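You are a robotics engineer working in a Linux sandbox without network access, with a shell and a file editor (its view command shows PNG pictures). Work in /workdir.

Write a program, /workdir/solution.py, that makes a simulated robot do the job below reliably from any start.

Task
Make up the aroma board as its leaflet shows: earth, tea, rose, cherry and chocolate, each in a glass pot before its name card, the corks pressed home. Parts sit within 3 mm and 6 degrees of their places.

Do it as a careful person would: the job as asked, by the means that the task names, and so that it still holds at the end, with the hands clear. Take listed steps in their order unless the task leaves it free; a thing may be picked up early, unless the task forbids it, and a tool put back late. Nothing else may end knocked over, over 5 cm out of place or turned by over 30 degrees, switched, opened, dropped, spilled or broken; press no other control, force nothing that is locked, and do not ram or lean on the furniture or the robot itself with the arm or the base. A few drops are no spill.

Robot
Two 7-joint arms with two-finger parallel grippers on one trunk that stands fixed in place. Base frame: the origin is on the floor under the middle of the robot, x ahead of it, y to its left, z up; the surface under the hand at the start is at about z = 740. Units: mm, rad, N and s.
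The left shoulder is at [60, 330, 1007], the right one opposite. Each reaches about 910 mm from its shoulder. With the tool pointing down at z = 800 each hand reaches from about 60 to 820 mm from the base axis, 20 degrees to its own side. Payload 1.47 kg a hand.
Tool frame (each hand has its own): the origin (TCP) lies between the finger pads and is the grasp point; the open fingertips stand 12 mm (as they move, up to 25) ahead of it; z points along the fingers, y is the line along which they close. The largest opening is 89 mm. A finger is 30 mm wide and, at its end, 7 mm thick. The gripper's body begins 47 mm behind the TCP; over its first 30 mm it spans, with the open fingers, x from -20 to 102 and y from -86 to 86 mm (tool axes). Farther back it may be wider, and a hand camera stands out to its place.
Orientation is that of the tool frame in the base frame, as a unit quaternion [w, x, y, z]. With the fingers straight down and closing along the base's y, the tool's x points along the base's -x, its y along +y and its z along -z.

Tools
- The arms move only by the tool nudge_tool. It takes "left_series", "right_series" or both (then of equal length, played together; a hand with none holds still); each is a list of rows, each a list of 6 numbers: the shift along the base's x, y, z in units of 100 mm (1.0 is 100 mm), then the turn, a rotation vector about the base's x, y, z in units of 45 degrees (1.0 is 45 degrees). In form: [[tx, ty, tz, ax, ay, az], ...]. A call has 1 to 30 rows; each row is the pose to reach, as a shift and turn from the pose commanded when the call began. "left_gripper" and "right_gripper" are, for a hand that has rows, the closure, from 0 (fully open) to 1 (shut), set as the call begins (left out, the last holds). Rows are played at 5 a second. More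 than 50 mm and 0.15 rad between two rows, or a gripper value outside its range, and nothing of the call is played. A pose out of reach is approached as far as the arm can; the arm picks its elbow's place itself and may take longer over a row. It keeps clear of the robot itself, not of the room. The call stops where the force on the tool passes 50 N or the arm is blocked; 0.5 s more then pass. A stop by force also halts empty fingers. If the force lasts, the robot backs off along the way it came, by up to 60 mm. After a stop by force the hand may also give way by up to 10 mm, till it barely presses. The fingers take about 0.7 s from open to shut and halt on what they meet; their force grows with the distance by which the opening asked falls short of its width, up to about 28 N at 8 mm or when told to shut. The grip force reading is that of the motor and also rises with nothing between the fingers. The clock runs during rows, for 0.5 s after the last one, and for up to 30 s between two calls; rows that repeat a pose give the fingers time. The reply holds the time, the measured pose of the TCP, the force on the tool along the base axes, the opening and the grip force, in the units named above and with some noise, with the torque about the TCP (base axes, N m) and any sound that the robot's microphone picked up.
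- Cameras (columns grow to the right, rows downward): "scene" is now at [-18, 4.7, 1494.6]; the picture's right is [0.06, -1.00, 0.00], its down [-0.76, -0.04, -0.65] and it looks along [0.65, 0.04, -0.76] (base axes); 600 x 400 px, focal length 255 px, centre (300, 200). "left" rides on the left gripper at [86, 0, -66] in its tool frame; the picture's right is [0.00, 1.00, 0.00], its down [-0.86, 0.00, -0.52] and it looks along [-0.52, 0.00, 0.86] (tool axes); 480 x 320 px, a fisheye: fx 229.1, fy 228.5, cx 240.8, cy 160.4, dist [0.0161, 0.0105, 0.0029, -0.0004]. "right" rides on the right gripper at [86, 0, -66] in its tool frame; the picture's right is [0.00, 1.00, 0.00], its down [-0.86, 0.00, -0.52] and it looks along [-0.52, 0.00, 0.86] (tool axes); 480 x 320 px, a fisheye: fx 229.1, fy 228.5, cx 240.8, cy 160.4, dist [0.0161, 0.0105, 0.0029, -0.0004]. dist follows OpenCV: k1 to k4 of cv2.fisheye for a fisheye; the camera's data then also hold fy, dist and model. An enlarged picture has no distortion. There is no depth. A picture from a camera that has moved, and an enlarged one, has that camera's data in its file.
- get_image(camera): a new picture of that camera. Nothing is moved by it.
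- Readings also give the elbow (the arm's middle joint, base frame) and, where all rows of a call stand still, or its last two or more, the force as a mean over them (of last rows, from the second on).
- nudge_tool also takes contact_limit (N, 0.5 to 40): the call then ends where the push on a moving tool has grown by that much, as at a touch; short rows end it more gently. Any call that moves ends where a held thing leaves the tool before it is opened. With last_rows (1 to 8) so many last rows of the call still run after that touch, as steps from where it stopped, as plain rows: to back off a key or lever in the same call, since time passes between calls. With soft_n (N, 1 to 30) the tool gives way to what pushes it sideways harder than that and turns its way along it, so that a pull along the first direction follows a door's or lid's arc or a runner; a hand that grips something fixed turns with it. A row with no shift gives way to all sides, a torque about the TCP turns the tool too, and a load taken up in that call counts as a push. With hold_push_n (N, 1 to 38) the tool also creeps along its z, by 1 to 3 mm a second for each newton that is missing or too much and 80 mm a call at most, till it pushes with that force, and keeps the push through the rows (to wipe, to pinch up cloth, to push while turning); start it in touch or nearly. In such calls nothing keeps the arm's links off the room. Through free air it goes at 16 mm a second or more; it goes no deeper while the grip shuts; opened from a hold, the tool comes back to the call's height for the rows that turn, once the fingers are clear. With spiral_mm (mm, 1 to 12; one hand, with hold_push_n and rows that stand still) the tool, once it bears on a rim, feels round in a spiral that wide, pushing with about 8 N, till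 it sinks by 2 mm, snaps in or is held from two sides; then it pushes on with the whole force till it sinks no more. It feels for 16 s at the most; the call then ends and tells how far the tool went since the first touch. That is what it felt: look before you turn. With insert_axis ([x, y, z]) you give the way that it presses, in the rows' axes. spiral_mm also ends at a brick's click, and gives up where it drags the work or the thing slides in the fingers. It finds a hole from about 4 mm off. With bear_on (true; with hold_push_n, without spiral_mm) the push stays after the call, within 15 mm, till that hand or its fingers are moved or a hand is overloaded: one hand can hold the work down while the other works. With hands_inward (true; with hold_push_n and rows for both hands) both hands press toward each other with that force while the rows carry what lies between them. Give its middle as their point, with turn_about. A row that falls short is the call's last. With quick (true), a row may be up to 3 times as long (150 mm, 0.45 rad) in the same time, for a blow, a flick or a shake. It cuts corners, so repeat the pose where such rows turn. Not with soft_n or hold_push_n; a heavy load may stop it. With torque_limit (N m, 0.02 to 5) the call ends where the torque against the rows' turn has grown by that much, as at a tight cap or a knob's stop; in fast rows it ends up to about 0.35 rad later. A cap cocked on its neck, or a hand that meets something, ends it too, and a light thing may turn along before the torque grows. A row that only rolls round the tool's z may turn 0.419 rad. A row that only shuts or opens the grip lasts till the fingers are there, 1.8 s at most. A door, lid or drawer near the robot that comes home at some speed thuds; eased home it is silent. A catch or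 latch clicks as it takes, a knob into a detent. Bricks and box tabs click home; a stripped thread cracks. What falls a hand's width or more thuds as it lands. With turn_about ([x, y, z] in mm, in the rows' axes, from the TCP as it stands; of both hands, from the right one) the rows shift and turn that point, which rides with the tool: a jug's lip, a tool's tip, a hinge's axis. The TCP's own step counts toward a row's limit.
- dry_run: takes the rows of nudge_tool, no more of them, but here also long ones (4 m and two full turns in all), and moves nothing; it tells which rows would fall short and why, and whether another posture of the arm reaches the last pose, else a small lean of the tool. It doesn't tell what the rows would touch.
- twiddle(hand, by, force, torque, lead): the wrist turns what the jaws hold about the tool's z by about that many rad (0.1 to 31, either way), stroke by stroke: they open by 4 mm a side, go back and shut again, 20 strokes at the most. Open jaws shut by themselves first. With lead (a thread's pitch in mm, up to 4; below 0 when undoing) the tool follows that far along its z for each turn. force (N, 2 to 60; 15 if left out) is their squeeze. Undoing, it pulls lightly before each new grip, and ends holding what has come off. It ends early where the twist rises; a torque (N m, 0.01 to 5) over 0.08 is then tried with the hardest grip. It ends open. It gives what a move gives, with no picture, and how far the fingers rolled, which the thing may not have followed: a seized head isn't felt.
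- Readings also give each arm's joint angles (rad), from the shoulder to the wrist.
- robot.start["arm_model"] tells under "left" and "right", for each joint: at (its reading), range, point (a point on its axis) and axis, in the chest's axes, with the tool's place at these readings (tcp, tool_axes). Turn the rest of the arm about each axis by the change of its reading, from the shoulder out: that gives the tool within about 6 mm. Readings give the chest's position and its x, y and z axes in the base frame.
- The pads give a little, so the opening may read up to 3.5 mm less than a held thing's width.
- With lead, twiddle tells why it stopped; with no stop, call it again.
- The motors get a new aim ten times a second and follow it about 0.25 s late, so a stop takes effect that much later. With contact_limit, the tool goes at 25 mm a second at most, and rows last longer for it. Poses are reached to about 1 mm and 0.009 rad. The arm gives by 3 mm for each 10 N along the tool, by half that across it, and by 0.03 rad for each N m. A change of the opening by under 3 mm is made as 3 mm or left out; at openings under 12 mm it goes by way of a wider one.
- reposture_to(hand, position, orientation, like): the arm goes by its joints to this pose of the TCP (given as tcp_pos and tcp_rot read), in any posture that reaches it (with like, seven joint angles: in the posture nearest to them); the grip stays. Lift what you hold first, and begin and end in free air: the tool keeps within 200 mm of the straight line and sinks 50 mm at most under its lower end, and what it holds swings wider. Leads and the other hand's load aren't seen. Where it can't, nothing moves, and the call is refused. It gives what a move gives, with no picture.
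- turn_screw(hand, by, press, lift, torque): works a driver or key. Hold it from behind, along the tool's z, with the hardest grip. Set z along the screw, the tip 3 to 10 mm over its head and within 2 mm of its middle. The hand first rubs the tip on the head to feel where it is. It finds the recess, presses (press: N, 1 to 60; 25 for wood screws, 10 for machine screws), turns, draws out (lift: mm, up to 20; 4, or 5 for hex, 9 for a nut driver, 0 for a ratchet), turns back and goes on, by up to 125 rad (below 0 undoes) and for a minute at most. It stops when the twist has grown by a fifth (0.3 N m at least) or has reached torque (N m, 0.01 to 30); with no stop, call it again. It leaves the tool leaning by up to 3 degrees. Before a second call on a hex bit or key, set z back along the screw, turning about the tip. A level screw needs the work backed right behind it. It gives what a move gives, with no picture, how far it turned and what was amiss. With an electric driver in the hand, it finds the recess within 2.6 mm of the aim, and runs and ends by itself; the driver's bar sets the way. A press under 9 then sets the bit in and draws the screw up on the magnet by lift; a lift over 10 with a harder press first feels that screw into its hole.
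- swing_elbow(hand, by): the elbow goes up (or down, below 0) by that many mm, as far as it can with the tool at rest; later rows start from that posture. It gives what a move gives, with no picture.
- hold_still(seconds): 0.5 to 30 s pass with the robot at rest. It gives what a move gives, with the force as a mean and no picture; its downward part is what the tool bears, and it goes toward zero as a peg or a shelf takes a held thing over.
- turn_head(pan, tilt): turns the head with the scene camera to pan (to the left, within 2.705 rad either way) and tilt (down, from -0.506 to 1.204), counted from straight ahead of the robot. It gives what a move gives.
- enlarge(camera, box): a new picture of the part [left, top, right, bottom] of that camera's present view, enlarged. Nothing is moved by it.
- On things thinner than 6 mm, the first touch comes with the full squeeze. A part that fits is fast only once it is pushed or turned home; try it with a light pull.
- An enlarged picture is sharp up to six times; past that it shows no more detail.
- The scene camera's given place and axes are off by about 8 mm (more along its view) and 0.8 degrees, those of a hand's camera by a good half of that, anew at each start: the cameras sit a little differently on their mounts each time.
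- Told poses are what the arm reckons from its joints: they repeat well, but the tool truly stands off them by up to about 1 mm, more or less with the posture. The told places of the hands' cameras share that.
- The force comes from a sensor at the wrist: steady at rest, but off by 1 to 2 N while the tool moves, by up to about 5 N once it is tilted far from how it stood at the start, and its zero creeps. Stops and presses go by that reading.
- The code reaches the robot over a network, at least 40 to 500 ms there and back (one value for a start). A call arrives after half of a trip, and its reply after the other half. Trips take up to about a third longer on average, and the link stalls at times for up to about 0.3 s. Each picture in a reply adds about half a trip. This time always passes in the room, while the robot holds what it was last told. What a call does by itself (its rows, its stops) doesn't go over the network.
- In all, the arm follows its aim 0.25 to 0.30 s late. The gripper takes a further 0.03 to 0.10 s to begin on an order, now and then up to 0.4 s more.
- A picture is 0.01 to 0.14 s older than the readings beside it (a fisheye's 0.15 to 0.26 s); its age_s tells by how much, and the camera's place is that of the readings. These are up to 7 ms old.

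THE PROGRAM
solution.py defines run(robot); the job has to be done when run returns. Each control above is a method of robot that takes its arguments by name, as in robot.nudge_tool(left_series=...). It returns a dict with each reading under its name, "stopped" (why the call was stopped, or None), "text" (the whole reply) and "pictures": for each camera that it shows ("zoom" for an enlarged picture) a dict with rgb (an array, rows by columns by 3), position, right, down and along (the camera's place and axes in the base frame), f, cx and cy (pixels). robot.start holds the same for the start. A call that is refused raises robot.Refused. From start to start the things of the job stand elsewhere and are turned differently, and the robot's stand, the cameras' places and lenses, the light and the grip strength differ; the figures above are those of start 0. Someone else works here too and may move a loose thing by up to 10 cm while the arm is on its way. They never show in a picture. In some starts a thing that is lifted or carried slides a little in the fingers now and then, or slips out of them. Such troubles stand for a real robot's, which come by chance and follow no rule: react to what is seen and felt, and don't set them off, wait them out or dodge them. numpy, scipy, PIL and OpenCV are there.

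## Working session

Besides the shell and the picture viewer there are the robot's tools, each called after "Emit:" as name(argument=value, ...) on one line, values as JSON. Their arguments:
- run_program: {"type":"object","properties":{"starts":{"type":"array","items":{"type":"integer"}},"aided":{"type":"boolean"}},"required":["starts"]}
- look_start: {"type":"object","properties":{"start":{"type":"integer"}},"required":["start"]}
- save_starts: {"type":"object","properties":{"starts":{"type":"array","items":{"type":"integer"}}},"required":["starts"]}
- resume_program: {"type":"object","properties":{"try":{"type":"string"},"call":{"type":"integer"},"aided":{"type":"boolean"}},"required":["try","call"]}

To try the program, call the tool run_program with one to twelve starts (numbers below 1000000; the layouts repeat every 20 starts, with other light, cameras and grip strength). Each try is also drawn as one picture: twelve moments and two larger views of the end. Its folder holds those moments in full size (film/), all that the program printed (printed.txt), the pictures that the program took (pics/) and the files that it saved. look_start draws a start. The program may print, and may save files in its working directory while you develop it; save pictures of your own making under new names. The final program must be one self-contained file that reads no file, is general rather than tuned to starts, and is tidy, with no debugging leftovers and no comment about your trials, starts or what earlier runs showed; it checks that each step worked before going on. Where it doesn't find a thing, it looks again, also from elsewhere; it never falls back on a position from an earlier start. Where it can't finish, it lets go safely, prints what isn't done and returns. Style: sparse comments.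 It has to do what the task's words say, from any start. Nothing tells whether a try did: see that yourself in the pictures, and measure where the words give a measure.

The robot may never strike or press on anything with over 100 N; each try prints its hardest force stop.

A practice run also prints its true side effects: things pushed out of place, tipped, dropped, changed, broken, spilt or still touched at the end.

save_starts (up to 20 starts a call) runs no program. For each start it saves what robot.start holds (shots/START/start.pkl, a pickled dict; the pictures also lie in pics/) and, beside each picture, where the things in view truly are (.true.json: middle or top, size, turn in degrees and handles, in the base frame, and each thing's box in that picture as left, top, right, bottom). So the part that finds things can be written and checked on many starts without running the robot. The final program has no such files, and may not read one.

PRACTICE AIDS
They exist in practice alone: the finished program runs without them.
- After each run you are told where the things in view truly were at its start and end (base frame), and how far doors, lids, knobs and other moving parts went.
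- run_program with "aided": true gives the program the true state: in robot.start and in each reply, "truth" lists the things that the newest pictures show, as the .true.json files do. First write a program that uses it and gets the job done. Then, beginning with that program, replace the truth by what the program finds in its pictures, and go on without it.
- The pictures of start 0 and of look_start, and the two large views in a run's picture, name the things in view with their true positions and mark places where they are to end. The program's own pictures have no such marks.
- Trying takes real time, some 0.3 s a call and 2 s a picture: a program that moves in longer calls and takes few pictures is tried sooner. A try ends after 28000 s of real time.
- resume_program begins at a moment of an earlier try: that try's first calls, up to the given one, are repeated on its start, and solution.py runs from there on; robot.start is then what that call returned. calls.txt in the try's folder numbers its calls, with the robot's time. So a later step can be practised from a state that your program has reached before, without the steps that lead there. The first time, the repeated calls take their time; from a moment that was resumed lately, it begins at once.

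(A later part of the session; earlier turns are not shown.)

```bash
cd /workdir && cat src/d_arm.py src/e_plan.py
```

```text
# ---------------------------------------------------------------- the arms

FULL_OPENING = 88.9
CAMERA = Pose(np.array([86., 0, -66]), np.array([[0, 1, 0], [-.854, 0, -.52], [-.52, 0, .854]]).T)
EASY_POSTURE = [-.4, -.1, 0., 1.9, 0., 1.3, 0.]


class Setback(Exception):
    """A step didn't work; it may be tried again."""


class Shortfall(Setback):
    """The arm didn't get to where it was sent."""


def tool_turn(lean, heading):
    """Fingers down and leaning forward, the camera on the far side."""
    return turn(Z, heading) @ turn(Y, -lean) @ np.diag([1., -1, -1])


def heading_of(R):
    ahead = np.cross(Z, R[:, 1])
    return np.degrees(np.arctan2(ahead[1], ahead[0]))


def tip_length(opening):
    """How far the fingertips stand ahead of the tool's origin."""
    return np.sqrt(55 ** 2 - (opening / 2 - 9) ** 2) - 30


def finger(opening, side):
    w, tip = opening / 2, tip_length(opening)
    parts = [shell([-15, w, tip - 12], [15, w + 7, tip], 7.5), shell([-15, w, tip - 42], [15, w + 14, tip - 13], 15)]
    return np.vstack(parts) * [1, side, 1]


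@lru_cache(maxsize=200)
def gripper(opening):
    """Points on the gripper, its camera and the wrist, in the tool's frame."""
    w, tip = opening / 2, tip_length(opening)
    links = [shell([-18, -w - out, tip - back], [18, w + out, tip - back], 14) for out, back in ((31, 60), (46, 75))]
    body = [shell([-23, -50, -47], [33, 50, -47], 14), shell([-55, -50, -85], [70, 50, -85], 18),
            shell([70, -25, -100], [102, 25, -58], 17), *(circle(55, z, 12)[0] for z in (-130, -180, -240))]
    return np.vstack([finger(opening, -1), finger(opening, 1), *links, *body])


def way_out(tool):
    """Upward, in the plane between the fingers."""
    return unit(Z - tool.R[2, 1] * tool.R[:, 1])


def part_way(a, b, share):
    return Pose(a.p + (b.p - a.p) * share, spin(rotvec(b.R @ a.R.T) * share) @ a.R)


def between(a, b, step, turn_step=6.5):
    """Poses from a (left out) to b in even steps."""
    count = max(1, int(np.ceil(max(length(b.p - a.p) / step, apart(a, b) / turn_step))))
    return [part_way(a, b, k / count) for k in range(1, count + 1)]


def along(poses, step, turn_step=6.5):
    return [p for a, b in zip(poses, poses[1:]) for p in between(a, b, step, turn_step)]


class Hand:
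    def __init__(self, robot, side):
        self.robot, self.side, self.sign = robot, side, 1 if side == 'left' else -1
        self.shoulder = np.array(robot.start['chest position']) + [60, 330 * self.sign, 0]
        self.home = Pose(np.array([520., 520 * self.sign, 1060]), tool_turn(5, 20 * self.sign))
        self.mount = np.zeros(7)
        self.load, self.snapped = None, False
        self.note(robot.start)
        self.aim = self.pose

    def note(self, reply):
        w, x, y, z = reply[self.side + '_tcp_rot']
        self.pose = Pose(np.array(reply[self.side + '_tcp_pos']), Rotation.from_quat([x, y, z, w]).as_matrix())
        self.force = np.array(reply[self.side + '_wrist_force'])
        self.opening = reply[self.side + '_gripper_width']
        self.squeeze = reply[self.side + '_grasp_force']
        self.joints = np.array(reply[self.side + '_joint angles'])
        self.snapped |= 'snap' in str(reply.get('heard', ''))

    def strain(self, tool):
        """A cost that grows as a pose nears the ends of the arm's reach; infinite beyond them."""
        wrist = tool.p - 247 * tool.R[:, 2]
        v, out = wrist - self.shoulder, tool.p - self.shoulder
        ahead = v @ tool.R[:, 2]
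        reach = np.hypot(ahead, length(v - ahead * tool.R[:, 2]) - 76)
        twist = (heading_of(tool.R) - np.degrees(np.arctan2(out[1], out[0])) + 180) % 360 - 180
        near_trunk = np.hypot(wrist[0], max(abs(wrist[1]) - 250, 0)) < 190
        if not 230 < reach < 634 or abs(twist) > 158 or near_trunk or tool.p[1] * self.sign < -330:
            return np.inf
        return ((reach - 450) / 150) ** 4 + (twist / 70) ** 2

    def twisted(self):
        return (abs(self.joints[[0, 2, 4, 6]]) > [1.7, 1.9, 2.2, 2.6]).any()

    def series(self, poses):
        rows = [np.r_[(p.p - self.aim.p) / 100, rotvec(p.R @ self.aim.R.T) / (np.pi / 4)].tolist() for p in poses]
        return {self.side + '_series': rows}

    def reaches(self, waypoints):
        reply = self.robot.dry_run(**self.series(along([self.aim, *waypoints], 80, 17)[-30:]))
        return 'every row is in reach' in reply

    def play(self, poses, opening=None, **options):
        """Plays rows and keeps track of the commanded pose. Returns why it stopped, or None."""
        if opening is not None:
            options[self.side + '_gripper'] = float(np.clip(1 - opening / FULL_OPENING, 0, 1))
        for i in range(0, len(poses), 30):
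            rows = poses[i:i + 30]
            reply = self.robot.nudge_tool(**self.series(rows), **options)
            self.note(reply)
            if reply['stopped']:
                line = along([self.aim, *rows], .3, .3)
                on_line = min(line, key=lambda p: length(p.p - self.pose.p))
                self.aim = on_line if "row's line" in reply['stopped'] else self.pose
                return reply['stopped']
            self.aim = rows[-1]
        return None

    def arrived(self):
        """Whether the tool is where it was sent. After a stop the commanded pose is only roughly known,
        so what is left over corrects it."""
        there = length(self.pose.p - self.aim.p) < 6 and apart(self.pose, self.aim) < 3
        self.aim = part_way(self.aim, self.pose, .4) if there else self.pose
        return there

    def move(self, goal, opening=None, wary=False):
        """A straight move through free air, which has to arrive. A wary one is slow and stops at a touch."""
        for _ in range(2):
            rows = between(self.aim, goal, 6 if wary else 18 if self.load else 36)
            stopped = self.play(rows + rows[-1:], opening, **({'contact_limit': 4} if wary else {}))
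            if self.load and not self.holds():
                raise Setback(f'the {self.load.kind} has slipped out')
            if stopped:
                raise Setback(stopped.split(';')[0])
            if self.arrived():
                return
        raise Shortfall(f'the {self.side} hand fell short')

    def settle(self, goal):
        """Moves to goal and takes out what the motors leave over."""
        self.move(goal, wary=length(goal.p - self.aim.p) > 5)
        for _ in range(2):
            if length((goal.p - self.pose.p)[:2]) > .7:
                self.move(goal)

    def rise(self, height):
        """Goes straight up to that height, as far as the arm can."""
        if height > self.aim.p[2] + 2:
            rows = between(self.aim, self.aim.shifted((height - self.aim.p[2]) * Z), 18 if self.load else 30)
            self.play(rows + rows[-1:])
            self.arrived()

    def feel(self, by, limit=3., step=4.):
        """Moves slowly until something is touched. Returns whether it was."""
        stopped = self.play(between(self.aim, self.aim.shifted(by), step), contact_limit=limit)
        if stopped and 'force' not in stopped:
            raise Setback(stopped.split(';')[0])
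        return bool(stopped)

    def set_opening(self, opening):
        self.play([self.aim] * 3, opening)

    def grip(self, width):
        """Closes in small steps, just until the fingers hold."""
        for opening in np.arange(width - 3, width - 14, -3.2):
            self.set_opening(opening)
            if self.opening > opening + 1.2 and self.squeeze > 8:
                break

    def holds(self):
        return self.opening > 12 and self.squeeze > 5

    def let_go(self, wider, up):
        self.load = None
        self.set_opening(self.opening + wider)
        self.move(self.aim.shifted(up * way_out(self.aim)))

    def reposture(self, pose):
        x, y, z, w = Rotation.from_matrix(pose.R).as_quat().tolist()
        try:
            reply = self.robot.reposture_to(hand=self.side, position=pose.p.tolist(), orientation=[w, x, y, z],
                                            like=EASY_POSTURE)
        except self.robot.Refused:
            return False
        self.note(reply)
        there = not reply['stopped'] and length(self.pose.p - pose.p) < 8
        self.aim = pose if there else self.pose
        return there

    def look(self, at, half=120):
        """An enlarged picture about a point. Empty fingers are masked in it."""
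        ray = (self.pose @ CAMERA).into(at)
        pixel = 229 * np.radians(angle(ray, Z)) * unit(ray[:2]) + [240, 160]
        u, v = np.clip(pixel, half, np.array([480, 320]) - half).astype(int).tolist()
        picture = self.robot.enlarge(camera=self.side, box=[u - half, v - half, u + half, v + half])
        view = View(picture['pictures']['zoom'], self.mount)
        if not self.load:
            self.mask(view)
        return view

    def mask(self, view):
        for side in (-1, 1):
            view.hide(self.pose.out(finger(self.opening + 2 * bool(self.load), side) * [1.15, 1, 1] + Z))
        if self.load:
            view.hide(self.held().hull())

    def held(self):
        return replace(self.load, pose=self.pose @ self.load.pose)


# ---------------------------------------------------------------- planning

HEADINGS = np.arange(-180, 180, 15)
SEAT_HEIGHT = {'card': 40., 'pot': 26., 'aroma': 16., 'cork': 54.}
RIM_OVER_AROMA = 36.
GRAZE = 5.  # by this much the ground may stop the fingertips short beside a fallen card


def seat_of(board, kind, index):
    place = np.array([SLOT_X * (kind == 'card'), (2 - index) * PITCH, SEAT_HEIGHT[kind] - SEAT_DEPTH])
    return board.pose @ Pose(place, np.eye(3))


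class Room:
    """Distances to what stands on the table. Nothing there overhangs, so straight up is always free."""

    def __init__(self, site, things):
        self.site = site
        self.posts = [(h.p[:2], 12 * h.R[:2, 1], 11, site.mat.p[2] + 13) for h in site.holders]
        for t in things:
            if t.kind != 'card':
                long, radius = t.axis * t.half[2] * (t.kind != 'aroma'), t.half[0] + (t.kind == 'aroma')
            elif t.axis[2] > .9:
                long, radius = t.pose.R[:, 1] * t.half[1], 3 + t.half[2] * length(t.axis[:2])
            else:
                long, radius = t.axis * (t.half[2] - 14), t.half[1] + 3
            self.posts.append((t.p[:2], long[:2], radius, t.hull()[:, 2].max()))
        self.skyline = max([site.mat.p[2]] + [t.hull()[:, 2].max() for t in things
                                              if t.kind != 'card' and site.beyond_board(t.p) > 0])

    def aside(self, points):
        """For each thing, how far the points lie beside it, and its height."""
        for middle, long, radius, height in self.posts:
            v = points[:, :2] - middle
            yield length(v - np.clip(v @ long / (long @ long + 1e-6), -1, 1)[:, None] * long) - radius, height

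    def leaflet(self, points):
        """How far the points lie before the leaflet, which leans back behind the mat, and beside it."""
        x, y, z = self.site.mat.pose.into(points).T
        return MAT_HALF[0] + 20 + .2 * z - x, abs(y) - 220

    def clearance(self, points):
        site, top, z = self.site, self.site.board.p[2], points[:, 2]
        gaps = [z - top + BOARD_THICKNESS + MAT_THICKNESS, np.maximum(*self.leaflet(points)),
                np.maximum(site.beyond_mat(points), z - top + BOARD_THICKNESS),
                np.maximum(site.beyond_board(points), z - top)]
        low = points[z < top + 100]
        gaps += [np.maximum(aside, low[:, 2] - height) for aside, height in self.aside(low)]
        return min(gap.min(initial=30) for gap in gaps)

    def rise(self, points, margin):
        """How far the points have to go up to keep that margin."""
        floor = self.site.ground(points, margin)
        for aside, height in self.aside(points):
            floor = np.maximum(floor, height * (aside < margin))
        before, beside = self.leaflet(points)
        return max((floor + margin - points[:, 2]).max(), (5 * (margin - before[beside < margin])).max(initial=0))


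@dataclass
class Plan:
    cost: float
    hand: Hand
    pick: Pose
    grip: Pose  # the thing in the tool's frame
    width: float
    opening: float
    put: Pose = None
    aside: bool = False


def settled(thing):
    """The thing with a tidy frame: a round one upright if it nearly is, else with its y axis level."""
    tilt, (x, y, _) = angle(thing.axis, Z), thing.axis
    if thing.kind == 'card':
        return thing
    R = np.eye(3) if thing.kind == 'aroma' or tilt < 7 else turn(Z, np.degrees(np.arctan2(y, x))) @ turn(Y, tilt)
    return replace(thing, pose=Pose(thing.p, R))


def turns_of(kind):
    """The turns about its axis that leave such a thing as it is."""
    return (0, 180) if kind == 'card' else HEADINGS


def holds_on(thing):
    """Ways to hold a thing: the tool's turn against it, and choices of a cost, a height on the thing's axis,
    how far the fingertips reach past that, and how far off their middle it lies."""
    def leaning(leans, best, places):
        return [(tool_turn(lean, 0), [(((lean - best) / 20) ** 2 + cost, *place) for cost, *place in places])
                for lean in leans]

    def either_way(leans, places):
        return [(tool_turn(sign * lean, 0), places) for lean in leans for sign in (1, -1)]
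    if thing.kind == 'aroma':
        return [hold for lean in (0, 10, 20, 30) for hold in leaning([lean], 10, [
            (i + abs(off) / 2, 0, depth, off or -min(lean / 3, 6))
            for i, depth in enumerate((6, 4, 2.5)) for off in (0, -8, 8)])]
    if not fallen(thing):
        return {'card': leaning((25, 30, 35, 40), 30, [(0, 38, 23, 0), (6, 38, 12, 0)])
                + leaning((-15, 0, 15), 30, [(4, 38, 23, 0), (8, 38, 12, 0)]),
                'pot': leaning((-45, -35, -20, -5, 5, 15, 25, 35, 45), 18, [(0, 25, 23, 0)]),
                'cork': leaning((-45, -30, -15, 0, 10, 20, 30, 38), 12, [(0, 1.5, 0, 0)])}[thing.kind]
    if thing.kind == 'pot':
        return either_way((35, 45, 60, 75, 90), [(0, 12, 9, 0), (2, 0, 9, 0)])
    if thing.kind == 'cork':
        return (either_way((35, 45, 60), [(0, 11, 5, 0)]) + either_way((75, 90, 105), [(1, 16, 8, 0)])
                + either_way((135, 150, 165, 180), [(i + abs(off) / 4, height, 0, off)
                                                    for i, height in enumerate((8, 5)) for off in (0, -8, 8)]))
    holds = either_way((0, 15, 30, 40), [(1, 38, 23, 0), (2, 38, 13, 0)])
    for lean in (45, 58, 68, 76, 90, 105, 120, 135, 150):
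        depth = 5.5 / np.sin(np.radians(lean)) - 15 * abs(np.tan(np.radians(90 - lean)))
        for height in (16, 0, -22):
            holds += either_way([lean], [(2 * (height <= 0) + k, height, depth + 8 - 4 * k, 0) for k in (0, 2)])
        holds += [(turn(X, side) @ tool_turn(lean, 0), [(4, 0, depth, 0)]) for side in (-90, 90) if lean > 50]
    return holds


def grazes(thing):
    """Whether the fingertips have to go right down to the ground beside it."""
    return thing.kind == 'card' and fallen(thing)


def width_along(thing, direction):
    if thing.kind == 'card':
        return 2 * abs(direction @ thing.pose.R) @ thing.half
    return 2 * thing.half[1] if thing.rim is None else np.ptp(thing.rim @ direction)


def crowding(gap):
    return np.inf if gap < 1.2 else (max(6 - gap, 0) / 2) ** 2


def grasps(thing, hand, room, keep=None):
    """The best way to take the thing for each hold. keep: a pose of the tool to stay near."""
    found = []
    for hold, places in holds_on(thing):
        options = []
        for heading in turns_of(thing.kind):
            frame = thing.pose @ Pose(np.zeros(3), turn(Z, heading))
            R = frame.R @ hold
            if R[2, 2] > -.42 or abs(R[2, 1]) > .45:
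                continue
            width = width_along(thing, R[:, 1])
            for cost, height, depth, off in places:
                pick = Pose(frame.out(height * Z) - R @ [off, 0, tip_length(width) - depth], R)
                cost += (hand.strain(pick) + (heading_of(R) / 120) ** 2 + (R[2, 1] / .2) ** 2
                         + (width - 2 * thing.half[1]) / 3 * (thing.kind == 'aroma')
                         + (apart(pick, keep) / 30 if keep else 0))
                options.append((cost, pick, frame, width))
        best = None
        for cost, pick, frame, width in sorted(options, key=lambda o: o[0]):
            if cost >= (best.cost if best else np.inf):
                break
            for extra, margin in ((0, 14), (1.5, 8)):
                opening = min(width + margin, FULL_OPENING)
                points = np.vstack([gripper(round(width)), gripper(round(opening))])
                points = pick.out(points) + GRAZE * Z * (points[:, 2:] > 0) * grazes(thing)
                total = cost + extra + crowding(room.clearance(points))
                if total < (best.cost if best else np.inf):
                    best = Plan(total, hand, pick, pick.inverse() @ frame, width, opening)
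        if best:
            found.append(best)
    return found


def putting(kind, seat, hand, grip, width, room, lift=0.):
    """The cost and the tool's pose to bring a thing, held like that, to a seat."""
    best, points = (np.inf, None), gripper(min(round(width) + 8, 89))
    for heading in turns_of(kind):
        tool = seat @ Pose(np.zeros(3), turn(Z, heading)) @ grip.inverse()
        cost = hand.strain(tool) + (heading_of(tool.R) / 60) ** 2
        if cost < best[0] and abs(tool.R[2, 1]) < .45:
            cost += crowding(room.clearance(tool.out(points) + lift * Z))
            best = min(best, (cost, tool), key=lambda o: o[0])
    return best


def best_plan(kind, ways, seat, room, lift):
    """The cheapest of these ways to take a thing that also gets it to within lift of the seat, or None."""
    best = None
    for way in sorted(ways, key=lambda w: w.cost):
        if best and way.cost > best.cost:
            break
        cost, put = putting(kind, seat, way.hand, way.grip, way.width, room, lift)
        if way.cost + cost < (best.cost if best else np.inf):
            best = replace(way, cost=way.cost + cost, put=put)
    return best


def plan_seating(kind, ways, seat, room):
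    """A plan that seats the thing, held so that the camera looks down on it; or None."""
    ways = [way for way in ways if way.grip.R[0, 2] > (-.55 if kind == 'card' else -.1)]
    return best_plan(kind, ways, seat, room, (RIM_OVER_AROMA + 20) * (kind == 'aroma'))


def free_spots(room, thing, R):
    """Poses with that turn in which the thing would rest level with space about it, the nearest first."""
    site, hull = room.site, replace(thing, pose=Pose(np.zeros(3), R)).hull()
    spots = grid([400, -400], [720, 401], 20).reshape(-1, 3)
    under = spots[:, None] + hull[::3]
    spots = spots[(site.ground(under, 5).max(1) == site.ground(under, -5).min(1)) & (site.beyond_board(spots) > 45)]
    spots[:, 2] = site.ground(spots) - hull[:, 2].min()
    tried = []
    for spot in sorted(spots, key=lambda s: length(s - thing.p) + abs(s[1])):
        if all(length(spot - other) > 35 for other in tried) and room.clearance(spot + hull + 12 * Z) > 11:
            tried.append(spot)
            yield Pose(spot, R)


def plan_aside(thing, ways, room):
    """A plan that puts the thing down where it can be taken in a better way: upright or, failing that,
    lying with its top away from the robot."""
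    upright = [turn(Z, yaw) for yaw in ((0, -45, 45, 90) if thing.kind == 'card' else (0,))]
    flat = [turn(Z, yaw) @ turn(Y, 90) for yaw in (0, -45, 45, -90, 90)]
    for rank, R in enumerate(upright + flat if ways else []):
        lift = GRAZE if rank < len(upright) else 12
        plans = [best_plan(thing.kind, ways, spot, room, lift) for spot in islice(free_spots(room, thing, R), 10)]
        for plan in sorted(filter(None, plans), key=lambda p: p.cost):
            if grasps(settled(standing(thing.kind, plan.put @ plan.grip)), plan.hand, room):
                return replace(plan, cost=plan.cost + 20 + 3 * rank, aside=True)
    return None


def vantage(hand, at, room, distance=225., lean=28., heading=0., normal=None):
    """The tool's pose for a look at a point, or at a face with that normal, from above; or None."""
    options = []
    for a in (5, 15, 25, 35, 45, 55, 62):
        for b in HEADINGS:
            R = tool_turn(a, b)
            ray = R @ turn(Y, 8) @ CAMERA.R[:, 2]
            tool = Pose(at - distance * ray - R @ CAMERA.p, R)
            cost = hand.strain(tool) + ((a - lean) / 12) ** 2 + (((b - heading + 180) % 360 - 180) / 40) ** 2
            options.append((cost + (0 if normal is None else 100 * max(.42 - abs(ray @ normal), 0)), tool))
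    points = gripper(FULL_OPENING)
    return next((tool for cost, tool in sorted(options, key=lambda o: o[0])
                 if cost < np.inf and room.clearance(tool.out(points)) > 14), None)


def route(hand, goal, room, opening):
    """Waypoints to goal that keep the gripper and its load clear. A load goes round the board rather
    than high over it, so that it can't fall far."""
    start, board = hand.aim, room.site.board.pose
    points = np.vstack([gripper(round(hand.opening)), gripper(round(opening))])
    points = points[(points @ start.R[2] < 140) | (points @ goal.R[2] < 140)]
    detours = [[]]
    if hand.load:
        points = np.vstack([points, hand.load.hull()[::2] - 6 * start.R[2]])
        for lane in (BOARD_FRONT - 55, BOARD_BACK + 28):
            a, b = (board.out(board.into(pose.p) * Y + lane * X) for pose in (start, goal))
            detours += [[a], [b], [a, b]]
    options = []
    for detour in detours:
        places = np.array([start.p, *detour, goal.p]) * [1, 1, 0]
        covered = np.cumsum(np.r_[0, length(np.diff(places, axis=0)) + 1e-3])
        poses = [Pose(p, part_way(start, goal, s / covered[-1]).R) for p, s in zip(places, covered)]
        swept = np.vstack([pose.out(points) for pose in [poses[0], *along(poses, 15)]])
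        z = max(room.rise(swept, 11), room.skyline + 4 - swept[:, 2].min(), min(start.p[2], goal.p[2]))
        if all(hand.strain(pose.shifted(z * Z)) < np.inf for pose in poses[1:-1]):
            options.append((z + .08 * covered[-1] + 3 * len(detour), z, poses))
    _, z, poses = min(options, key=lambda o: o[0])
    path = [pose.shifted(z * Z) for pose in poses]
    return path[int(z < start.p[2] + 2):len(path) - int(z < goal.p[2] + 2)] + [goal]
```

```bash
cd /workdir && cat src/f_job.py
```

```text
# ---------------------------------------------------------------- keeping track of the table

STEPS = ('card', 'pot', 'aroma', 'cork')


def rim_of(view, thing):
    """The silhouette of a lumpy thing, as points about its middle."""
    points, tangents, style = outline(thing, view.eye)
    normals, offsets, weight, _ = view.measure(points, tangents, style, 4)
    offsets = median_filter(offsets * (weight > .3), 5, mode='wrap')
    return points + normals * offsets[:, None] - thing.p


def overlap(a, b):
    return length(a.p - b.p) < .7 * (min(a.half[1], 18) + min(b.half[1], 18)) + 4 * (a.kind == b.kind)


class Bench:
    """The robot at the table: what stands where, and how to get about."""

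    def __init__(self, robot):
        self.robot = robot
        self.hands = [Hand(robot, 'left'), Hand(robot, 'right')]
        self.head, self.head_mount = None, np.zeros(7)
        self.site = None
        self.loose = []
        self.done = set()  # (kind, index of the seat)
        self.pressed = set()
        self.ghosts = []  # what a closer look didn't bear out
        self.upset = {'pot'}  # kinds of which one may lie on its side

    def seat(self, kind, index):
        return seat_of(self.site.board, kind, index)

    def seated(self):
        return [standing(kind, self.seat(kind, i)) for kind, i in sorted(self.done) if kind != 'aroma']

    def room(self, without=None):
        return Room(self.site, [t for t in self.loose if t is not without] + self.seated())

    def vacant(self, kind):
        return [i for i in range(len(NAMES)) if (kind, i) not in self.done]

    def park(self, *hands):
        for hand in hands:
            if length(hand.aim.p - hand.home.p) > 8:
                hand.rise(TABLE_Z + 230)
                if not hand.reposture(hand.home):
                    hand.move(hand.home)

    def travel(self, hand, goal, opening=None):
        self.park(*(other for other in self.hands if other is not hand))
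        room, width = self.room(), opening or hand.opening
        path = route(hand, goal, room, width)
        if (hand.twisted() and not hand.load and apart(goal, hand.aim) > 20) or not hand.reaches(path):
            hand.rise(TABLE_Z + 240)
            if not hand.reposture(goal.shifted(max(TABLE_Z + 240 - goal.p[2], 0) * Z)):
                self.park(hand)
            path = route(hand, goal, room, width)
        for pose in path[:-1]:
            hand.move(pose, opening)
        sinking = length((goal.p - hand.aim.p)[:2]) < 6 and goal.p[2] < hand.aim.p[2] - 2
        hand.move(goal, opening, sinking and bool(hand.load or room.clearance(goal.out(gripper(round(width)))) < 20))

    def view_of(self, hand, at, half, *how):
        """Takes the hand's camera to a vantage on a point and looks at it."""
        tool = vantage(hand, at, self.room(), *how)
        if not tool:
            raise Setback(f'the {hand.side} hand gets no good view')
        try:
            self.travel(hand, tool, FULL_OPENING)
        except Shortfall:
            if length(hand.pose.p - tool.p) > 50 or apart(hand.pose, tool) > 20:
                raise
        return hand.look(at, half)

    def nearer_hand(self, at):
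        return min(self.hands, key=lambda hand: length(at - hand.shoulder))

    def head_view(self, middle, half):
        """The scene camera's picture of a part of the table."""
        pixels = self.head.project(middle + corners([*-half, 0], [*half, 0]))
        size = np.array(self.head.blind.shape[::-1])
        half = size / 2 * min((np.ptp(pixels, axis=0) / size).max(), 1)
        middle = np.clip((pixels.min(0) + pixels.max(0)) / 2, half, size - half)
        box = np.r_[middle - half, middle + half].round().astype(int).tolist()
        return View(self.robot.enlarge(camera='scene', box=box)['pictures']['zoom'], self.head_mount)

    def find_site(self):
        for pan in (None, 0., .5, -.5):
            if pan is not None:
                self.robot.turn_head(pan=pan, tilt=.87)
            self.head = View(self.robot.get_image(camera='scene')['pictures']['scene'], self.head_mount)
            mat = find_mat(self.head)
            if mat:
                site, view = Site(mat), self.head_view(mat.p, MAT_HALF + 20)
                site.board = find_board(view, site)
                if site.board:
                    self.site = site
                    return view
        raise Setback('the board is nowhere to be seen')

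    def calibrate(self, hand):
        """Finds the board and the hand camera's true mounting together, from several sides."""
        board, views = self.site.board, []
        near = np.clip(board.pose.into(hand.shoulder)[1], -2 * PITCH, 2 * PITCH)
        far = near - hand.sign * 2 * PITCH
        for y, lean, heading, distance in ((near, 25, 0, 270), (near, 25, 45, 200), (near, 5, -60, 230),
                                           (far, 35, -30, 200), (far, 55, -15, 270), (near, 35, -75, 200)):
            with suppress(Setback):
                at = board.pose.out(np.array([20, y, 0]))
                views.append(self.view_of(hand, at, 120, distance, lean, heading * hand.sign))
        if len(views) < 3:
            raise Setback(f"the {hand.side} hand can't see the board")
        board = board_near(views[0], board, 25)
        for reach in (12, 5, 2):
            board = fit(views, board, [20, 20, 6, .01, .01, 3], reach, mount=hand.mount)
        if board.support < .45:
            hand.mount[:] = 0
            raise Setback("the board doesn't fit the hand camera's pictures")
        self.site.board = board

    def align_head(self, view):
        """Corrects the scene camera so that it sees the board where the hands found it."""
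        board = self.site.board
        seen = board_near(view, board, 25, [20, 20, 20, .01, .01, 3])
        self.head_mount[:3] += view.pose.R.T @ (board.p - seen.p)
        view.correct(self.head_mount)
        fit([view], board, [.01] * 6, 6, mount=self.head_mount)
        self.head.correct(self.head_mount)
        mat = find_mat(view) or self.site.mat
        mat.pose.p[2] = board.p[2] - BOARD_THICKNESS
        self.site.mat = fit([view], mat, [20, 20, .01, .01, .01, 2], 8)

    def prepare(self):
        self.park(*self.hands)
        view = self.find_site()
        self.loose = self.things_in(view, self.site.mat.p, MAT_HALF + 20)
        for hand in self.hands:
            self.calibrate(hand)
        self.align_head(view)
        self.survey()
        self.site.holders = tuple(t.pose for t in self.loose if t.kind == 'card')

    def cocked_corks(self, view):
        """Corks that sit askew on the rims of their pots."""
        for index in self.vacant('cork'):
            seat = self.seat('cork', index)
            if index not in self.pressed and view.near(seat.p) and view.sees(seat.p):
                cork = seek([view], Thing('cork', seat.shifted(8 * Z)), lattice(10, 10, 0, step=2), tilts(35, 7),
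                            [6, 6, 3, 6, 6, 2])
                cork = judged(view, cork, self.site.white(view))
                if min(cork.quality, cork.support) > .6 and cork.p[2] > seat.p[2] + 4.5:
                    yield cork

    def things_in(self, view, middle, half, sought=STEPS):
        """The loose things in a picture: those sought in any posture, and what may stand about them."""
        kinds = [kind for kind in STEPS if self.vacant(kind) and (kind in sought or kind != 'card')]
        upset = self.upset.intersection(sought)
        found = list(self.cocked_corks(view)) if 'cork' in upset else []
        for thing in found + self.seated() + [t for t in self.loose if t.kind not in kinds]:
            view.hide(thing.hull())
        found += find_things(view, self.site, kinds, middle, half, upset)
        return [settled(t) for t in found
                if t.quality > .75 or not any(t.kind == ghost.kind and overlap(t, ghost) for ghost in self.ghosts)]

    def follow_board(self, view):
        """Takes over another place for the board only if the picture clearly shows it there."""
        here = fit([view], self.site.board, [2, 2, 1, .01, .01, .5], 3)
        there = board_near(view, self.site.board, 110)
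        if there.support > max(here.support + .15, .5) and length(there.p - self.site.board.p) > 5:
            self.site.board = there

    def survey(self):
        """Takes stock from the head: of each kind, no more things than are still to be placed."""
        self.park(*self.hands)
        found, half = [], np.array([260, 230])
        for y in (0, -360, 360):
            middle = self.site.mat.pose.out(np.array([-50, y, 10]))
            view = self.head_view(middle, half)
            if y == 0:
                self.follow_board(view)
            found += self.things_in(view, middle, half - [20, 10])
        kept = [replace(t, quality=min(t.quality, max([.62] + [f.quality for f in found if overlap(f, t)])))
                for t in self.loose if t.close]
        for thing in sorted(found, key=lambda t: -t.quality):
            if not any(overlap(thing, other) for other in kept):
                kept.append(thing)
        self.loose = []
        for kind in STEPS:
            things, seats = sorted((t for t in kept if t.kind == kind), key=lambda t: -t.quality), self.vacant(kind)
            self.loose += name_them(things, [NAMES[i] for i in seats]) if kind in TINTS else things[:len(seats)]

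    def take_in(self, found):
        """Brings the loose things up to date with what a hand's camera found."""
        for new in found:
            old = [t for t in self.loose if overlap(t, new)]
            if new.quality > max((t.quality - .25 * (t.kind == new.kind) for t in old), default=.55):
                tries = max((t.tries for t in old), key=len, default=())
                self.loose = [t for t in self.loose if t not in old] + [replace(new, close=True, tries=tries)]

    def scan(self, at, kind, *how):
        """Looks over a part of the table with the nearer hand."""
        with suppress(Setback):
            view = self.view_of(self.nearer_hand(at), at, 150, *how)
            self.take_in(self.things_in(view, at, 170, [kind]))

    def sweep_places(self, near):
        places = [self.site.mat.pose.out(np.array([x, y * side, 10.])) for side in (1, -1) for x, y in (
            (-190, 90), (90, 90), (100, 330), (-150, 330), (-340, 150), (-20, 520), (-260, 520))]
        return sorted(places, key=lambda place: length(place - near))
```

```bash
cd /workdir && cat src/g_job.py
```

```text
# ---------------------------------------------------------------- the job

ENTRY_DEPTH = {'card': SEAT_DEPTH, 'pot': SEAT_DEPTH, 'cork': PLUG_LENGTH}
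NEEDS = {'aroma': 'pot', 'cork': 'aroma'}
NUDGES = np.array([(0, 0), (0, 0), (1, 0), (-1, 0), (0, 1), (0, -1), (1, 1), (-1, -1), (1, -1), (-1, 1), (2, 0)])


class Job(Bench):
    def __init__(self, robot):
        super().__init__(robot)
        self.lost = None

    # ------------------------------------------------------------ choosing

    def plan(self, thing, index, hands, keep=None):
        room = self.room(thing)
        ways = [replace(way, cost=way.cost + 5 * thing.tries.count(hand) ** 2)
                for hand in hands for way in grasps(thing, hand, room, keep)]
        return plan_seating(thing.kind, ways, self.seat(thing.kind, index), room) or plan_aside(thing, ways, room)

    def choose(self, kind, index):
        """The thing for this seat and its plan. Of like things, the other seats get their share."""
        self.ghosts += [t for t in self.loose if len(t.tries) > 3]
        self.loose = [t for t in self.loose if len(t.tries) <= 3]
        things, seats = [t for t in self.loose if t.kind == kind], [index]
        if kind in TINTS:
            named = name_them(things, [NAMES[i] for i in self.vacant(kind)])
            things = [t for t in named if t.name == NAMES[index]]
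        elif any(map(self.site.perched, things)):
            things = list(filter(self.site.perched, things))
        else:
            seats += [i for i in self.vacant(kind) if i != index]
        plans = [[self.plan(t, i, self.hands) for t in things] for i in seats]
        costs = np.array([[p.cost + 10 * max(.75 - t.quality, 0) if p else 200 for p, t in zip(row, things)]
                          for row in plans])
        costs[0] = 1.5 * costs[0] - 250
        for i, j in zip(*linear_sum_assignment(costs)):
            if i == 0 and plans[0][j]:
                return things[j], plans[0][j]
        return None

    def look_for(self, lost):
        """Looks for a thing about the place where it was last known to be."""
        self.upset.add(lost.kind)
        at = np.r_[lost.p[:2], self.site.ground(lost.p) + 10]
        for how in ((280, 20, 0), (250, 55, 0), (260, 45, 50), (260, 45, -50)):
            self.scan(at, lost.kind, *how)
            like = [t for t in self.loose if t.kind == lost.kind and t.quality > .6 and t.name == lost.name]
            if len(like) >= (1 if lost.name else len(self.vacant(lost.kind))):
                return
        for index in self.vacant(lost.kind):
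            seat = self.seat(lost.kind, index)
            if length((seat.p - at)[:2]) < 100 and lost.name in ('', NAMES[index]):
                self.inspect(self.nearer_hand(seat.p), lost.kind, index)
        self.survey()

    def search(self, kind, index):
        """Looks ever more closely until there is a thing for this seat, and a way to take it."""
        known = [t.p for t in self.loose if t.kind == kind and t.name in ('', NAMES[index])]
        looks = [self.survey] + [partial(self.scan, at, kind, 240, 30) for at in known]
        looks += [partial(self.scan, at, kind, 300, 45) for at in self.sweep_places(self.seat(kind, index).p)]
        choice = self.choose(kind, index)
        while looks and not choice:
            self.upset.add(kind)
            looks.pop(0)()
            choice = self.choose(kind, index)
        if not choice:
            self.ghosts = []
        return choice

    # ------------------------------------------------------------ picking up

    def spot(self, hand, guess, heading):
        """Looks at a thing from above and finds it, also if it has been moved."""
        normal = guess.pose.R[:, 0] if guess.kind == 'card' else guess.axis if abs(guess.axis[2]) < .5 else None
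        view = self.view_of(hand, guess.p, 130, 225, 50 if guess.sunk else 30, heading, normal)
        self.loose.remove(guess)
        found = self.things_in(view, guess.p, 140, [guess.kind])
        like = [t for t in found if t.kind == guess.kind and (t.quality > .58 or t.support > .6)]
        if guess.kind in TINTS:
            like = [t for t in like if t.likeness[NAMES.index(guess.name)] > max(.08, .6 * t.likeness.max())]
        else:
            like = [t for t in like if not any(overlap(t, other) for other in self.loose)]
        thing = min(like, key=lambda t: length(t.p - guess.p) - 150 * t.quality, default=None)
        self.take_in([t for t in found if t is not thing and t.kind != 'card'])
        if not thing:
            self.ghosts.append(guess)
            self.lost = guess
            raise Setback(f"the {guess.kind} isn't where it was")
        thing = replace(thing, name=guess.name, close=True, tries=guess.tries)
        if thing.kind == 'card':
            thing = pin_down([view], thing, self.site)
        if thing.kind == 'aroma':
            thing.rim = rim_of(view, thing)
        self.loose = [t for t in self.loose if not overlap(t, thing)] + [thing]
        return thing, view

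    def confirm(self, hand, thing, first):
        """Pins the thing down with a second look from just above it."""
        views = [first, hand.look(thing.p, 110)]
        seen = pin_down(views, thing, self.site)
        if seen.support < .4 or follows(views[1], seen) < (.25 if fallen(thing) else .4):
            raise Setback(f'the {thing.kind} has moved')
        rest = np.r_[seen.p[:2], self.site.ground(seen.p) + HALF[thing.kind][2]]
        if angle(seen.axis, Z) < 7 and abs(seen.p[2] - rest[2]) < 4:
            upright = Pose(rest, swing(seen.axis, Z) @ seen.pose.R)
            seen = fit(views, seen, [8, 8, .3, .3, .3, 10], 2, prior=upright)
        thing.pose, thing.scale = settled(seen).pose, seen.scale

    def fetch(self, guess, plan, index):
        hand, heading = plan.hand, heading_of(plan.pick.R)
        guess.tries += (hand,)
        thing, first = self.spot(hand, guess, heading)
        plan = self.plan(thing, index, [hand])
        above = (plan.pick.shifted(58 * way_out(plan.pick)) if plan
                 else vantage(hand, thing.p, self.room(), 190, 10, heading + 60))
        if above:
            self.travel(hand, above, min(plan.opening + 12, FULL_OPENING) if plan else None)
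            self.confirm(hand, thing, first)
            plan = self.plan(thing, index, [hand], above)
        if not plan:
            raise Setback(f"the {hand.side} hand can't take the {thing.kind} there")
        up = way_out(plan.pick)
        if apart(plan.pick, hand.aim) > 8 or length(np.cross(plan.pick.p - hand.aim.p, up)) > 15:
            self.travel(hand, plan.pick.shifted(58 * up), plan.opening)
        hand.move(plan.pick.shifted(38 * up), plan.opening)
        self.close_on(hand, thing, plan)
        self.loose.remove(thing)
        short = (plan.pick.p - hand.pose.p) @ hand.pose.R * [1, 0, 1]
        hand.load = replace(thing, pose=plan.grip.shifted(short), sunk=0, tries=())
        hand.move(hand.aim.shifted(20 * up), wary=True)
        return plan

    def close_on(self, hand, thing, plan):
        """Lowers the fingers round the thing and shuts them. Beside a fallen card they feel for the ground."""
        up, growth = way_out(plan.pick), tip_length(plan.width) - tip_length(plan.opening) + .3
        beyond = (growth + 1.5) * grazes(thing)
        if hand.feel(plan.pick.p - beyond * up - hand.aim.p, 4, 2.5 if grazes(thing) else 4):
            if (hand.pose.p - plan.pick.p) @ up > 3 + 2 * grazes(thing):
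                raise Setback(f'the fingers met something beside the {thing.kind}')
            hand.move(hand.aim.shifted((growth if grazes(thing) else 1) * up))
        elif beyond:
            hand.move(plan.pick)
        hand.grip(plan.width)
        if abs(hand.opening - plan.width) > (7 if thing.kind == 'aroma' else 3) or not hand.holds():
            hand.set_opening(plan.opening)
            raise Setback(f'the {thing.kind} is not between the fingers')

    # ------------------------------------------------------------ putting in

    def check_load(self, hand, view):
        """Measures how the thing sits in the fingers, as it may have slid or turned."""
        expected, across = hand.held(), hand.pose.R[:, 1]
        if expected.kind != 'aroma':
            level = unit(np.cross(across, Z))
            frame = np.c_[level, across, np.cross(level, across)]
            seen = (cork_in_fingers if expected.kind == 'cork' else in_fingers)(view, expected, frame)
            if seen.support > .5:
                hand.load = replace(seen, pose=hand.pose.inverse() @ seen.pose)

    def find_seat(self, view, kind, index):
        """Where the thing has to go, as this picture shows it; or None."""
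        if kind in NEEDS:
            seat = self.seat(kind, index)
            pot = seek([view], Thing('pot', self.seat('pot', index)), lattice(8, 8, 0, step=2), [np.eye(3)],
                       [6, 6, 1, .5, .5, .01])
            there = pot.support > .5 and gilding(view, pot) > .5
            return seat.shifted((pot.pose.out(RIM_Z * Z) - seat.p) * [1, 1, 0]) if there else None
        for thing in self.seated():
            if thing.kind == 'card':
                view.hide(thing.hull())
        board = fit([view], self.site.board, [4, 4, 1, .01, .01, .5], 4)
        if board.support < .6:
            board = max(board, board_near(view, board, 28), key=lambda b: b.support)
        if board.support < .45:
            return None
        self.site.board = board
        return self.seat(kind, index)

    def look_at_seat(self, hand, index, back):
        """Brings the thing next to its seat and measures both in one picture. Returns the seat, or None."""
        kind, room = hand.load.kind, self.room()
        seat, over = self.seat(kind, index), (RIM_OVER_AROMA + 30) * (kind == 'aroma')
        _, put = putting(kind, seat, hand, hand.load.pose, hand.opening, room, over)
        if not put:
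            raise Setback(f"the {kind} can't be put in as it is held")
        ahead = unit(np.cross(Z, put.R[:, 1]))
        camera = put.R @ (CAMERA.p - hand.load.p) @ ahead
        back += np.copysign(12, camera) if kind == 'card' else max(camera - 5, 52)
        beside = put.shifted((over or ENTRY_DEPTH[kind] + 18) * Z - back * ahead)
        points = beside.out(np.vstack([gripper(round(hand.opening)), hand.load.hull() - 6 * beside.R[2]]))
        self.travel(hand, beside.shifted(max(room.rise(points, 11), 0) * Z))
        mouth = np.r_[seat.p[:2], self.site.board.p[2] + RIM_OVER_AROMA * (kind in NEEDS)]
        view = hand.look((hand.held().p + mouth) / 2, 135)
        self.check_load(hand, view)
        hand.mask(view)
        return self.find_seat(view, kind, index)

    def approach(self, hand, index):
        """The tool's pose that seats the held thing. It is put down if there is no seat or it has rolled."""
        kind = hand.load.kind
        seat = self.look_at_seat(hand, index, 0) or self.look_at_seat(hand, index, 18)
        if not seat:
            self.put_away(hand)
            self.survey()
            if kind in NEEDS:
                self.inspect(hand, 'pot', index)
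            raise Setback(f'the seat for the {kind} is not where it was')
        if kind == 'cork' and abs(hand.load.axis[1]) > .15:
            self.put_away(hand)
            raise Setback('the cork has rolled in the fingers')
        held = hand.held()
        if kind == 'card':
            righting = seat.R @ turn(Z, 180 * (held.pose.R[:, 0] @ seat.R[:, 0] < 0)) @ held.pose.R.T
        else:
            righting = swing(held.axis, Z) if kind != 'aroma' else np.eye(3)
        R = righting @ hand.pose.R
        return Pose(seat.p - R @ hand.load.p, R)

    def drop_in(self, hand, index):
        """Holds the aroma in its pot's mouth, the fingertips just clear of the rim."""
        tool = self.approach(hand, index)
        rim = self.seat('aroma', index).p[2] + RIM_OVER_AROMA
        tool = tool.shifted((rim + 2.5 - tool.out(gripper(round(hand.opening)))[:, 2].min()) * Z)
        self.travel(hand, tool)
        hand.settle(tool)

    def insert(self, hand, index):
        """Lowers the thing into its seat; where it meets the seat's edge, it looks again and tries next to that."""
        kind = hand.load.kind
        depth = ENTRY_DEPTH[kind]
        for nudge in NUDGES * (.8 if kind == 'card' else 1.5):
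            home = self.approach(hand, index)
            start = home.shifted(np.r_[nudge, depth + 9])
            self.travel(hand, start)
            hand.settle(start)
            hand.snapped = False
            hand.feel(-(depth + 14) * Z, step=1.3 if kind == 'card' else 2.5)
            if 3.5 < hand.pose.p[2] - home.p[2] < depth - 3.5:
                hand.feel((home.p[2] - 8 - hand.aim.p[2]) * Z, 6, 2)
            if hand.pose.p[2] - home.p[2] < depth / 2:
                return
            hand.rise(start.p[2])
        raise Setback(f"the {kind} doesn't go in")

    def put_away(self, hand):
        """Puts the held thing down: on a free spot or, if there is none, right where it is."""
        self.check_load(hand, hand.look(hand.held().p))
        room, way = self.room(), Plan(0, hand, hand.aim, hand.load.pose, hand.opening, hand.opening)
        plan = plan_aside(hand.held(), [way], room)
        put = plan.put if plan else hand.aim.shifted(room.rise(hand.held().hull(), 0) * Z)
        self.travel(hand, put.shifted(18 * Z))
        hand.feel(-32 * Z, step=2.5)
        hand.move(hand.aim.shifted(.5 * Z))
        held = hand.held()
        self.upset.add(held.kind)
        self.loose.append(settled(replace(held, close=True, sunk=standing(held.kind, held.pose).sunk)))
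        hand.let_go(10, 50)

    def press(self, hand, cork, index):
        """Presses a cork with the fingertips until it snaps, keeping the push upright."""
        room, points, options = self.room(), gripper(14), []
        top = np.r_[cork.p[:2], self.seat('cork', index).p[2] + cork.half[2]]
        for lean in (0, 10, 20, 30):
            for heading in HEADINGS:
                R = tool_turn(lean, heading)
                tool = Pose(top - R @ [-15 * (lean > 0), 0, tip_length(14)], R)
                options.append((hand.strain(tool) + lean / 8 + apart(tool, hand.aim) / 60, tool))
        tool = next((t for cost, t in sorted(options, key=lambda o: o[0])
                     if cost < np.inf and room.clearance(t.out(points) + 8 * Z) > 3), None)
        if not tool:
            return
        self.travel(hand, tool.shifted(28 * Z), 14)
        hand.settle(tool.shifted(24 * Z))
        rest = hand.force
        if not hand.feel(-32 * Z) or hand.pose.p[2] > tool.p[2] + 6:
            self.done.discard(('cork', index))
            self.lost = cork
            raise Setback("the cork doesn't sit level in its pot")
        for _ in range(20):
            push = hand.force - rest
            if hand.snapped or push[2] > 40:
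                self.pressed.add(index)
                break
            hand.play([hand.aim.shifted(np.r_[np.clip(.6 * push[:2], -3, 3), -3])] * 3)
        hand.play(between(hand.aim, Pose(hand.pose.p + 2 * Z, hand.aim.R), 8))
        hand.move(tool.shifted(47 * Z))

    # ------------------------------------------------------------ checking

    def seen_seated(self, view, kind, index):
        """The thing in its seat as a picture shows it, or None."""
        seat = standing(kind, self.seat(kind, index), NAMES[index] if kind in TINTS else '')
        if kind == 'aroma':
            seen = seek([view], seat, lattice(8, 8, 0, step=1), [np.eye(3)], [6, 6, 1.5, .01, .01, 2])
            colour = likeness(tint(view, face_of(seen, view.eye), self.site.white(view)), kind)[index]
            clear = seen.support > .5 and (follows(view, seen) > .7 or colour > .08)
            return seen if clear and length(seen.p - seat.p) < 12 else None
        for thing in self.seated():
            if kind == 'card' and thing.kind != 'card':
                view.hide(thing.hull())
        seen = seek([view], seat, lattice(4, 4, 0, step=1), [np.eye(3)], [6, 6, 3, 4, 4, 2])
        off, clear = seen.p - seat.p, seen.support > .6 and (kind != 'pot' or gilding(view, seen) > .5)
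        return seen if clear and max(length(off[:2]), abs(off[2])) < 5 and angle(seen.axis, Z) < 7 else None

    def inspect(self, hand, kind, index, from_here=False):
        """Looks whether a thing sits in its seat, and notes that."""
        at = self.seat(kind, index).p
        seen = from_here and self.seen_seated(hand.look(at, 100), kind, index)
        for lean, heading in ((45 if kind == 'card' else 25, heading_of(hand.aim.R)), (35, -30 * hand.sign)):
            seen = seen or self.seen_seated(self.view_of(hand, at, 100, 200, lean, heading), kind, index)
        if seen:
            self.done.add((kind, index))
            self.loose = [t for t in self.loose if not (t.kind == kind and overlap(t, seen))]
        else:
            self.done.discard((kind, index))
        return seen

    def review(self):
        """Looks at every card and cork once more."""
        for index in range(len(NAMES)):
            at = self.seat('cork', index).p + 25 * X
            hand = self.nearer_hand(at)
            with self.trying(f'{NAMES[index]}, last look'):
                view = self.view_of(hand, at, 100, 210, 42)
                for kind in ('cork', 'card'):
                    if (kind, index) in self.done and not self.seen_seated(view, kind, index):
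                        self.inspect(hand, kind, index)

    def undone(self):
        missing = [f'{NAMES[i]} {kind}' for kind in STEPS for i in self.vacant(kind)]
        return missing + [f'pressing the {NAMES[i]} cork' for i in self.unpressed()]

    def unpressed(self):
        return [i for kind, i in sorted(self.done) if kind == 'cork' and i not in self.pressed]

    # ------------------------------------------------------------ the whole

    @contextmanager
    def trying(self, what):
        """After a setback: notes what has been lost and brings the hands up into free air."""
        try:
            yield
        except (Setback, self.robot.Refused) as setback:
            print(f'{what}: {setback}')
            for hand in self.hands:
                if hand.load and not hand.holds():
                    self.lost, hand.load = hand.held(), None
                hand.rise(TABLE_Z + 140)

    def put_in(self, hand, index):
        kind = hand.load.kind
        (self.drop_in if kind == 'aroma' else self.insert)(hand, index)
        self.lost = hand.held()
        hand.let_go(8, 40)
        seen = self.inspect(hand, kind, index, from_here=kind != 'aroma')
        if not seen:
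            raise Setback(f'the {kind} is not seated')
        self.lost = None
        if kind == 'cork':
            self.pressed.discard(index)
            self.press(hand, seen, index)

    def due(self, kind, index):
        return (kind, index) not in self.done and (kind not in NEEDS or (NEEDS[kind], index) in self.done)

    def place(self, kind, index):
        """Fills one seat. A thing that twice fails to go in is put down and taken anew."""
        chances = 0
        for _ in range(8):
            with self.trying(f'{NAMES[index]} {kind}'):
                hand = next((hand for hand in self.hands if hand.load), None)
                if self.lost:
                    lost, self.lost = self.lost, None
                    self.look_for(lost)
                if not self.due(kind, index):
                    break
                if not hand:
                    choice = self.search(kind, index)
                    if not choice:
                        print(f'{NAMES[index]} {kind}: none is within reach')
                        break
                    plan = self.fetch(*choice, index)
                    hand, chances = plan.hand, 0 if plan.aside else 2
                chances -= 1
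                if chances < 0:
                    self.put_away(hand)
                else:
                    self.put_in(hand, index)
        self.free_hands()

    def free_hands(self):
        for hand in self.hands:
            with self.trying('putting down'):
                if hand.load:
                    self.put_away(hand)
            with self.trying('letting go'):
                if hand.load:
                    hand.feel(-120 * Z)
                    self.lost = hand.held()
                    hand.let_go(10, 50)

    def press_rest(self):
        for hand in self.hands:
            for index in self.unpressed():
                with self.trying(f'pressing the {NAMES[index]} cork'):
                    cork, hand.snapped = self.inspect(hand, 'cork', index), False
                    if cork:
                        self.press(hand, cork, index)

    def make_up(self):
        for _ in range(3):
            with self.trying('getting ready'):
                self.prepare()
                break
        else:
            return
        for _ in range(3):
            for kind in STEPS:
                for index in 2 * self.vacant(kind):
                    if self.due(kind, index):
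                        self.place(kind, index)
                if kind != 'cork':
                    with self.trying('taking stock'):
                        self.survey()
            self.press_rest()
            self.review()
            if not self.undone():
                break


def run(robot):
    job = Job(robot)
    try:
        job.make_up()
    except Exception as error:
        print(f'Giving up: {error!r}')
    job.free_hands()
    with job.trying('clearing the hands'):
        job.park(*job.hands)
    print('Not done: ' + ', '.join(job.undone()) if job.undone() else 'The aroma board is made up.')
```

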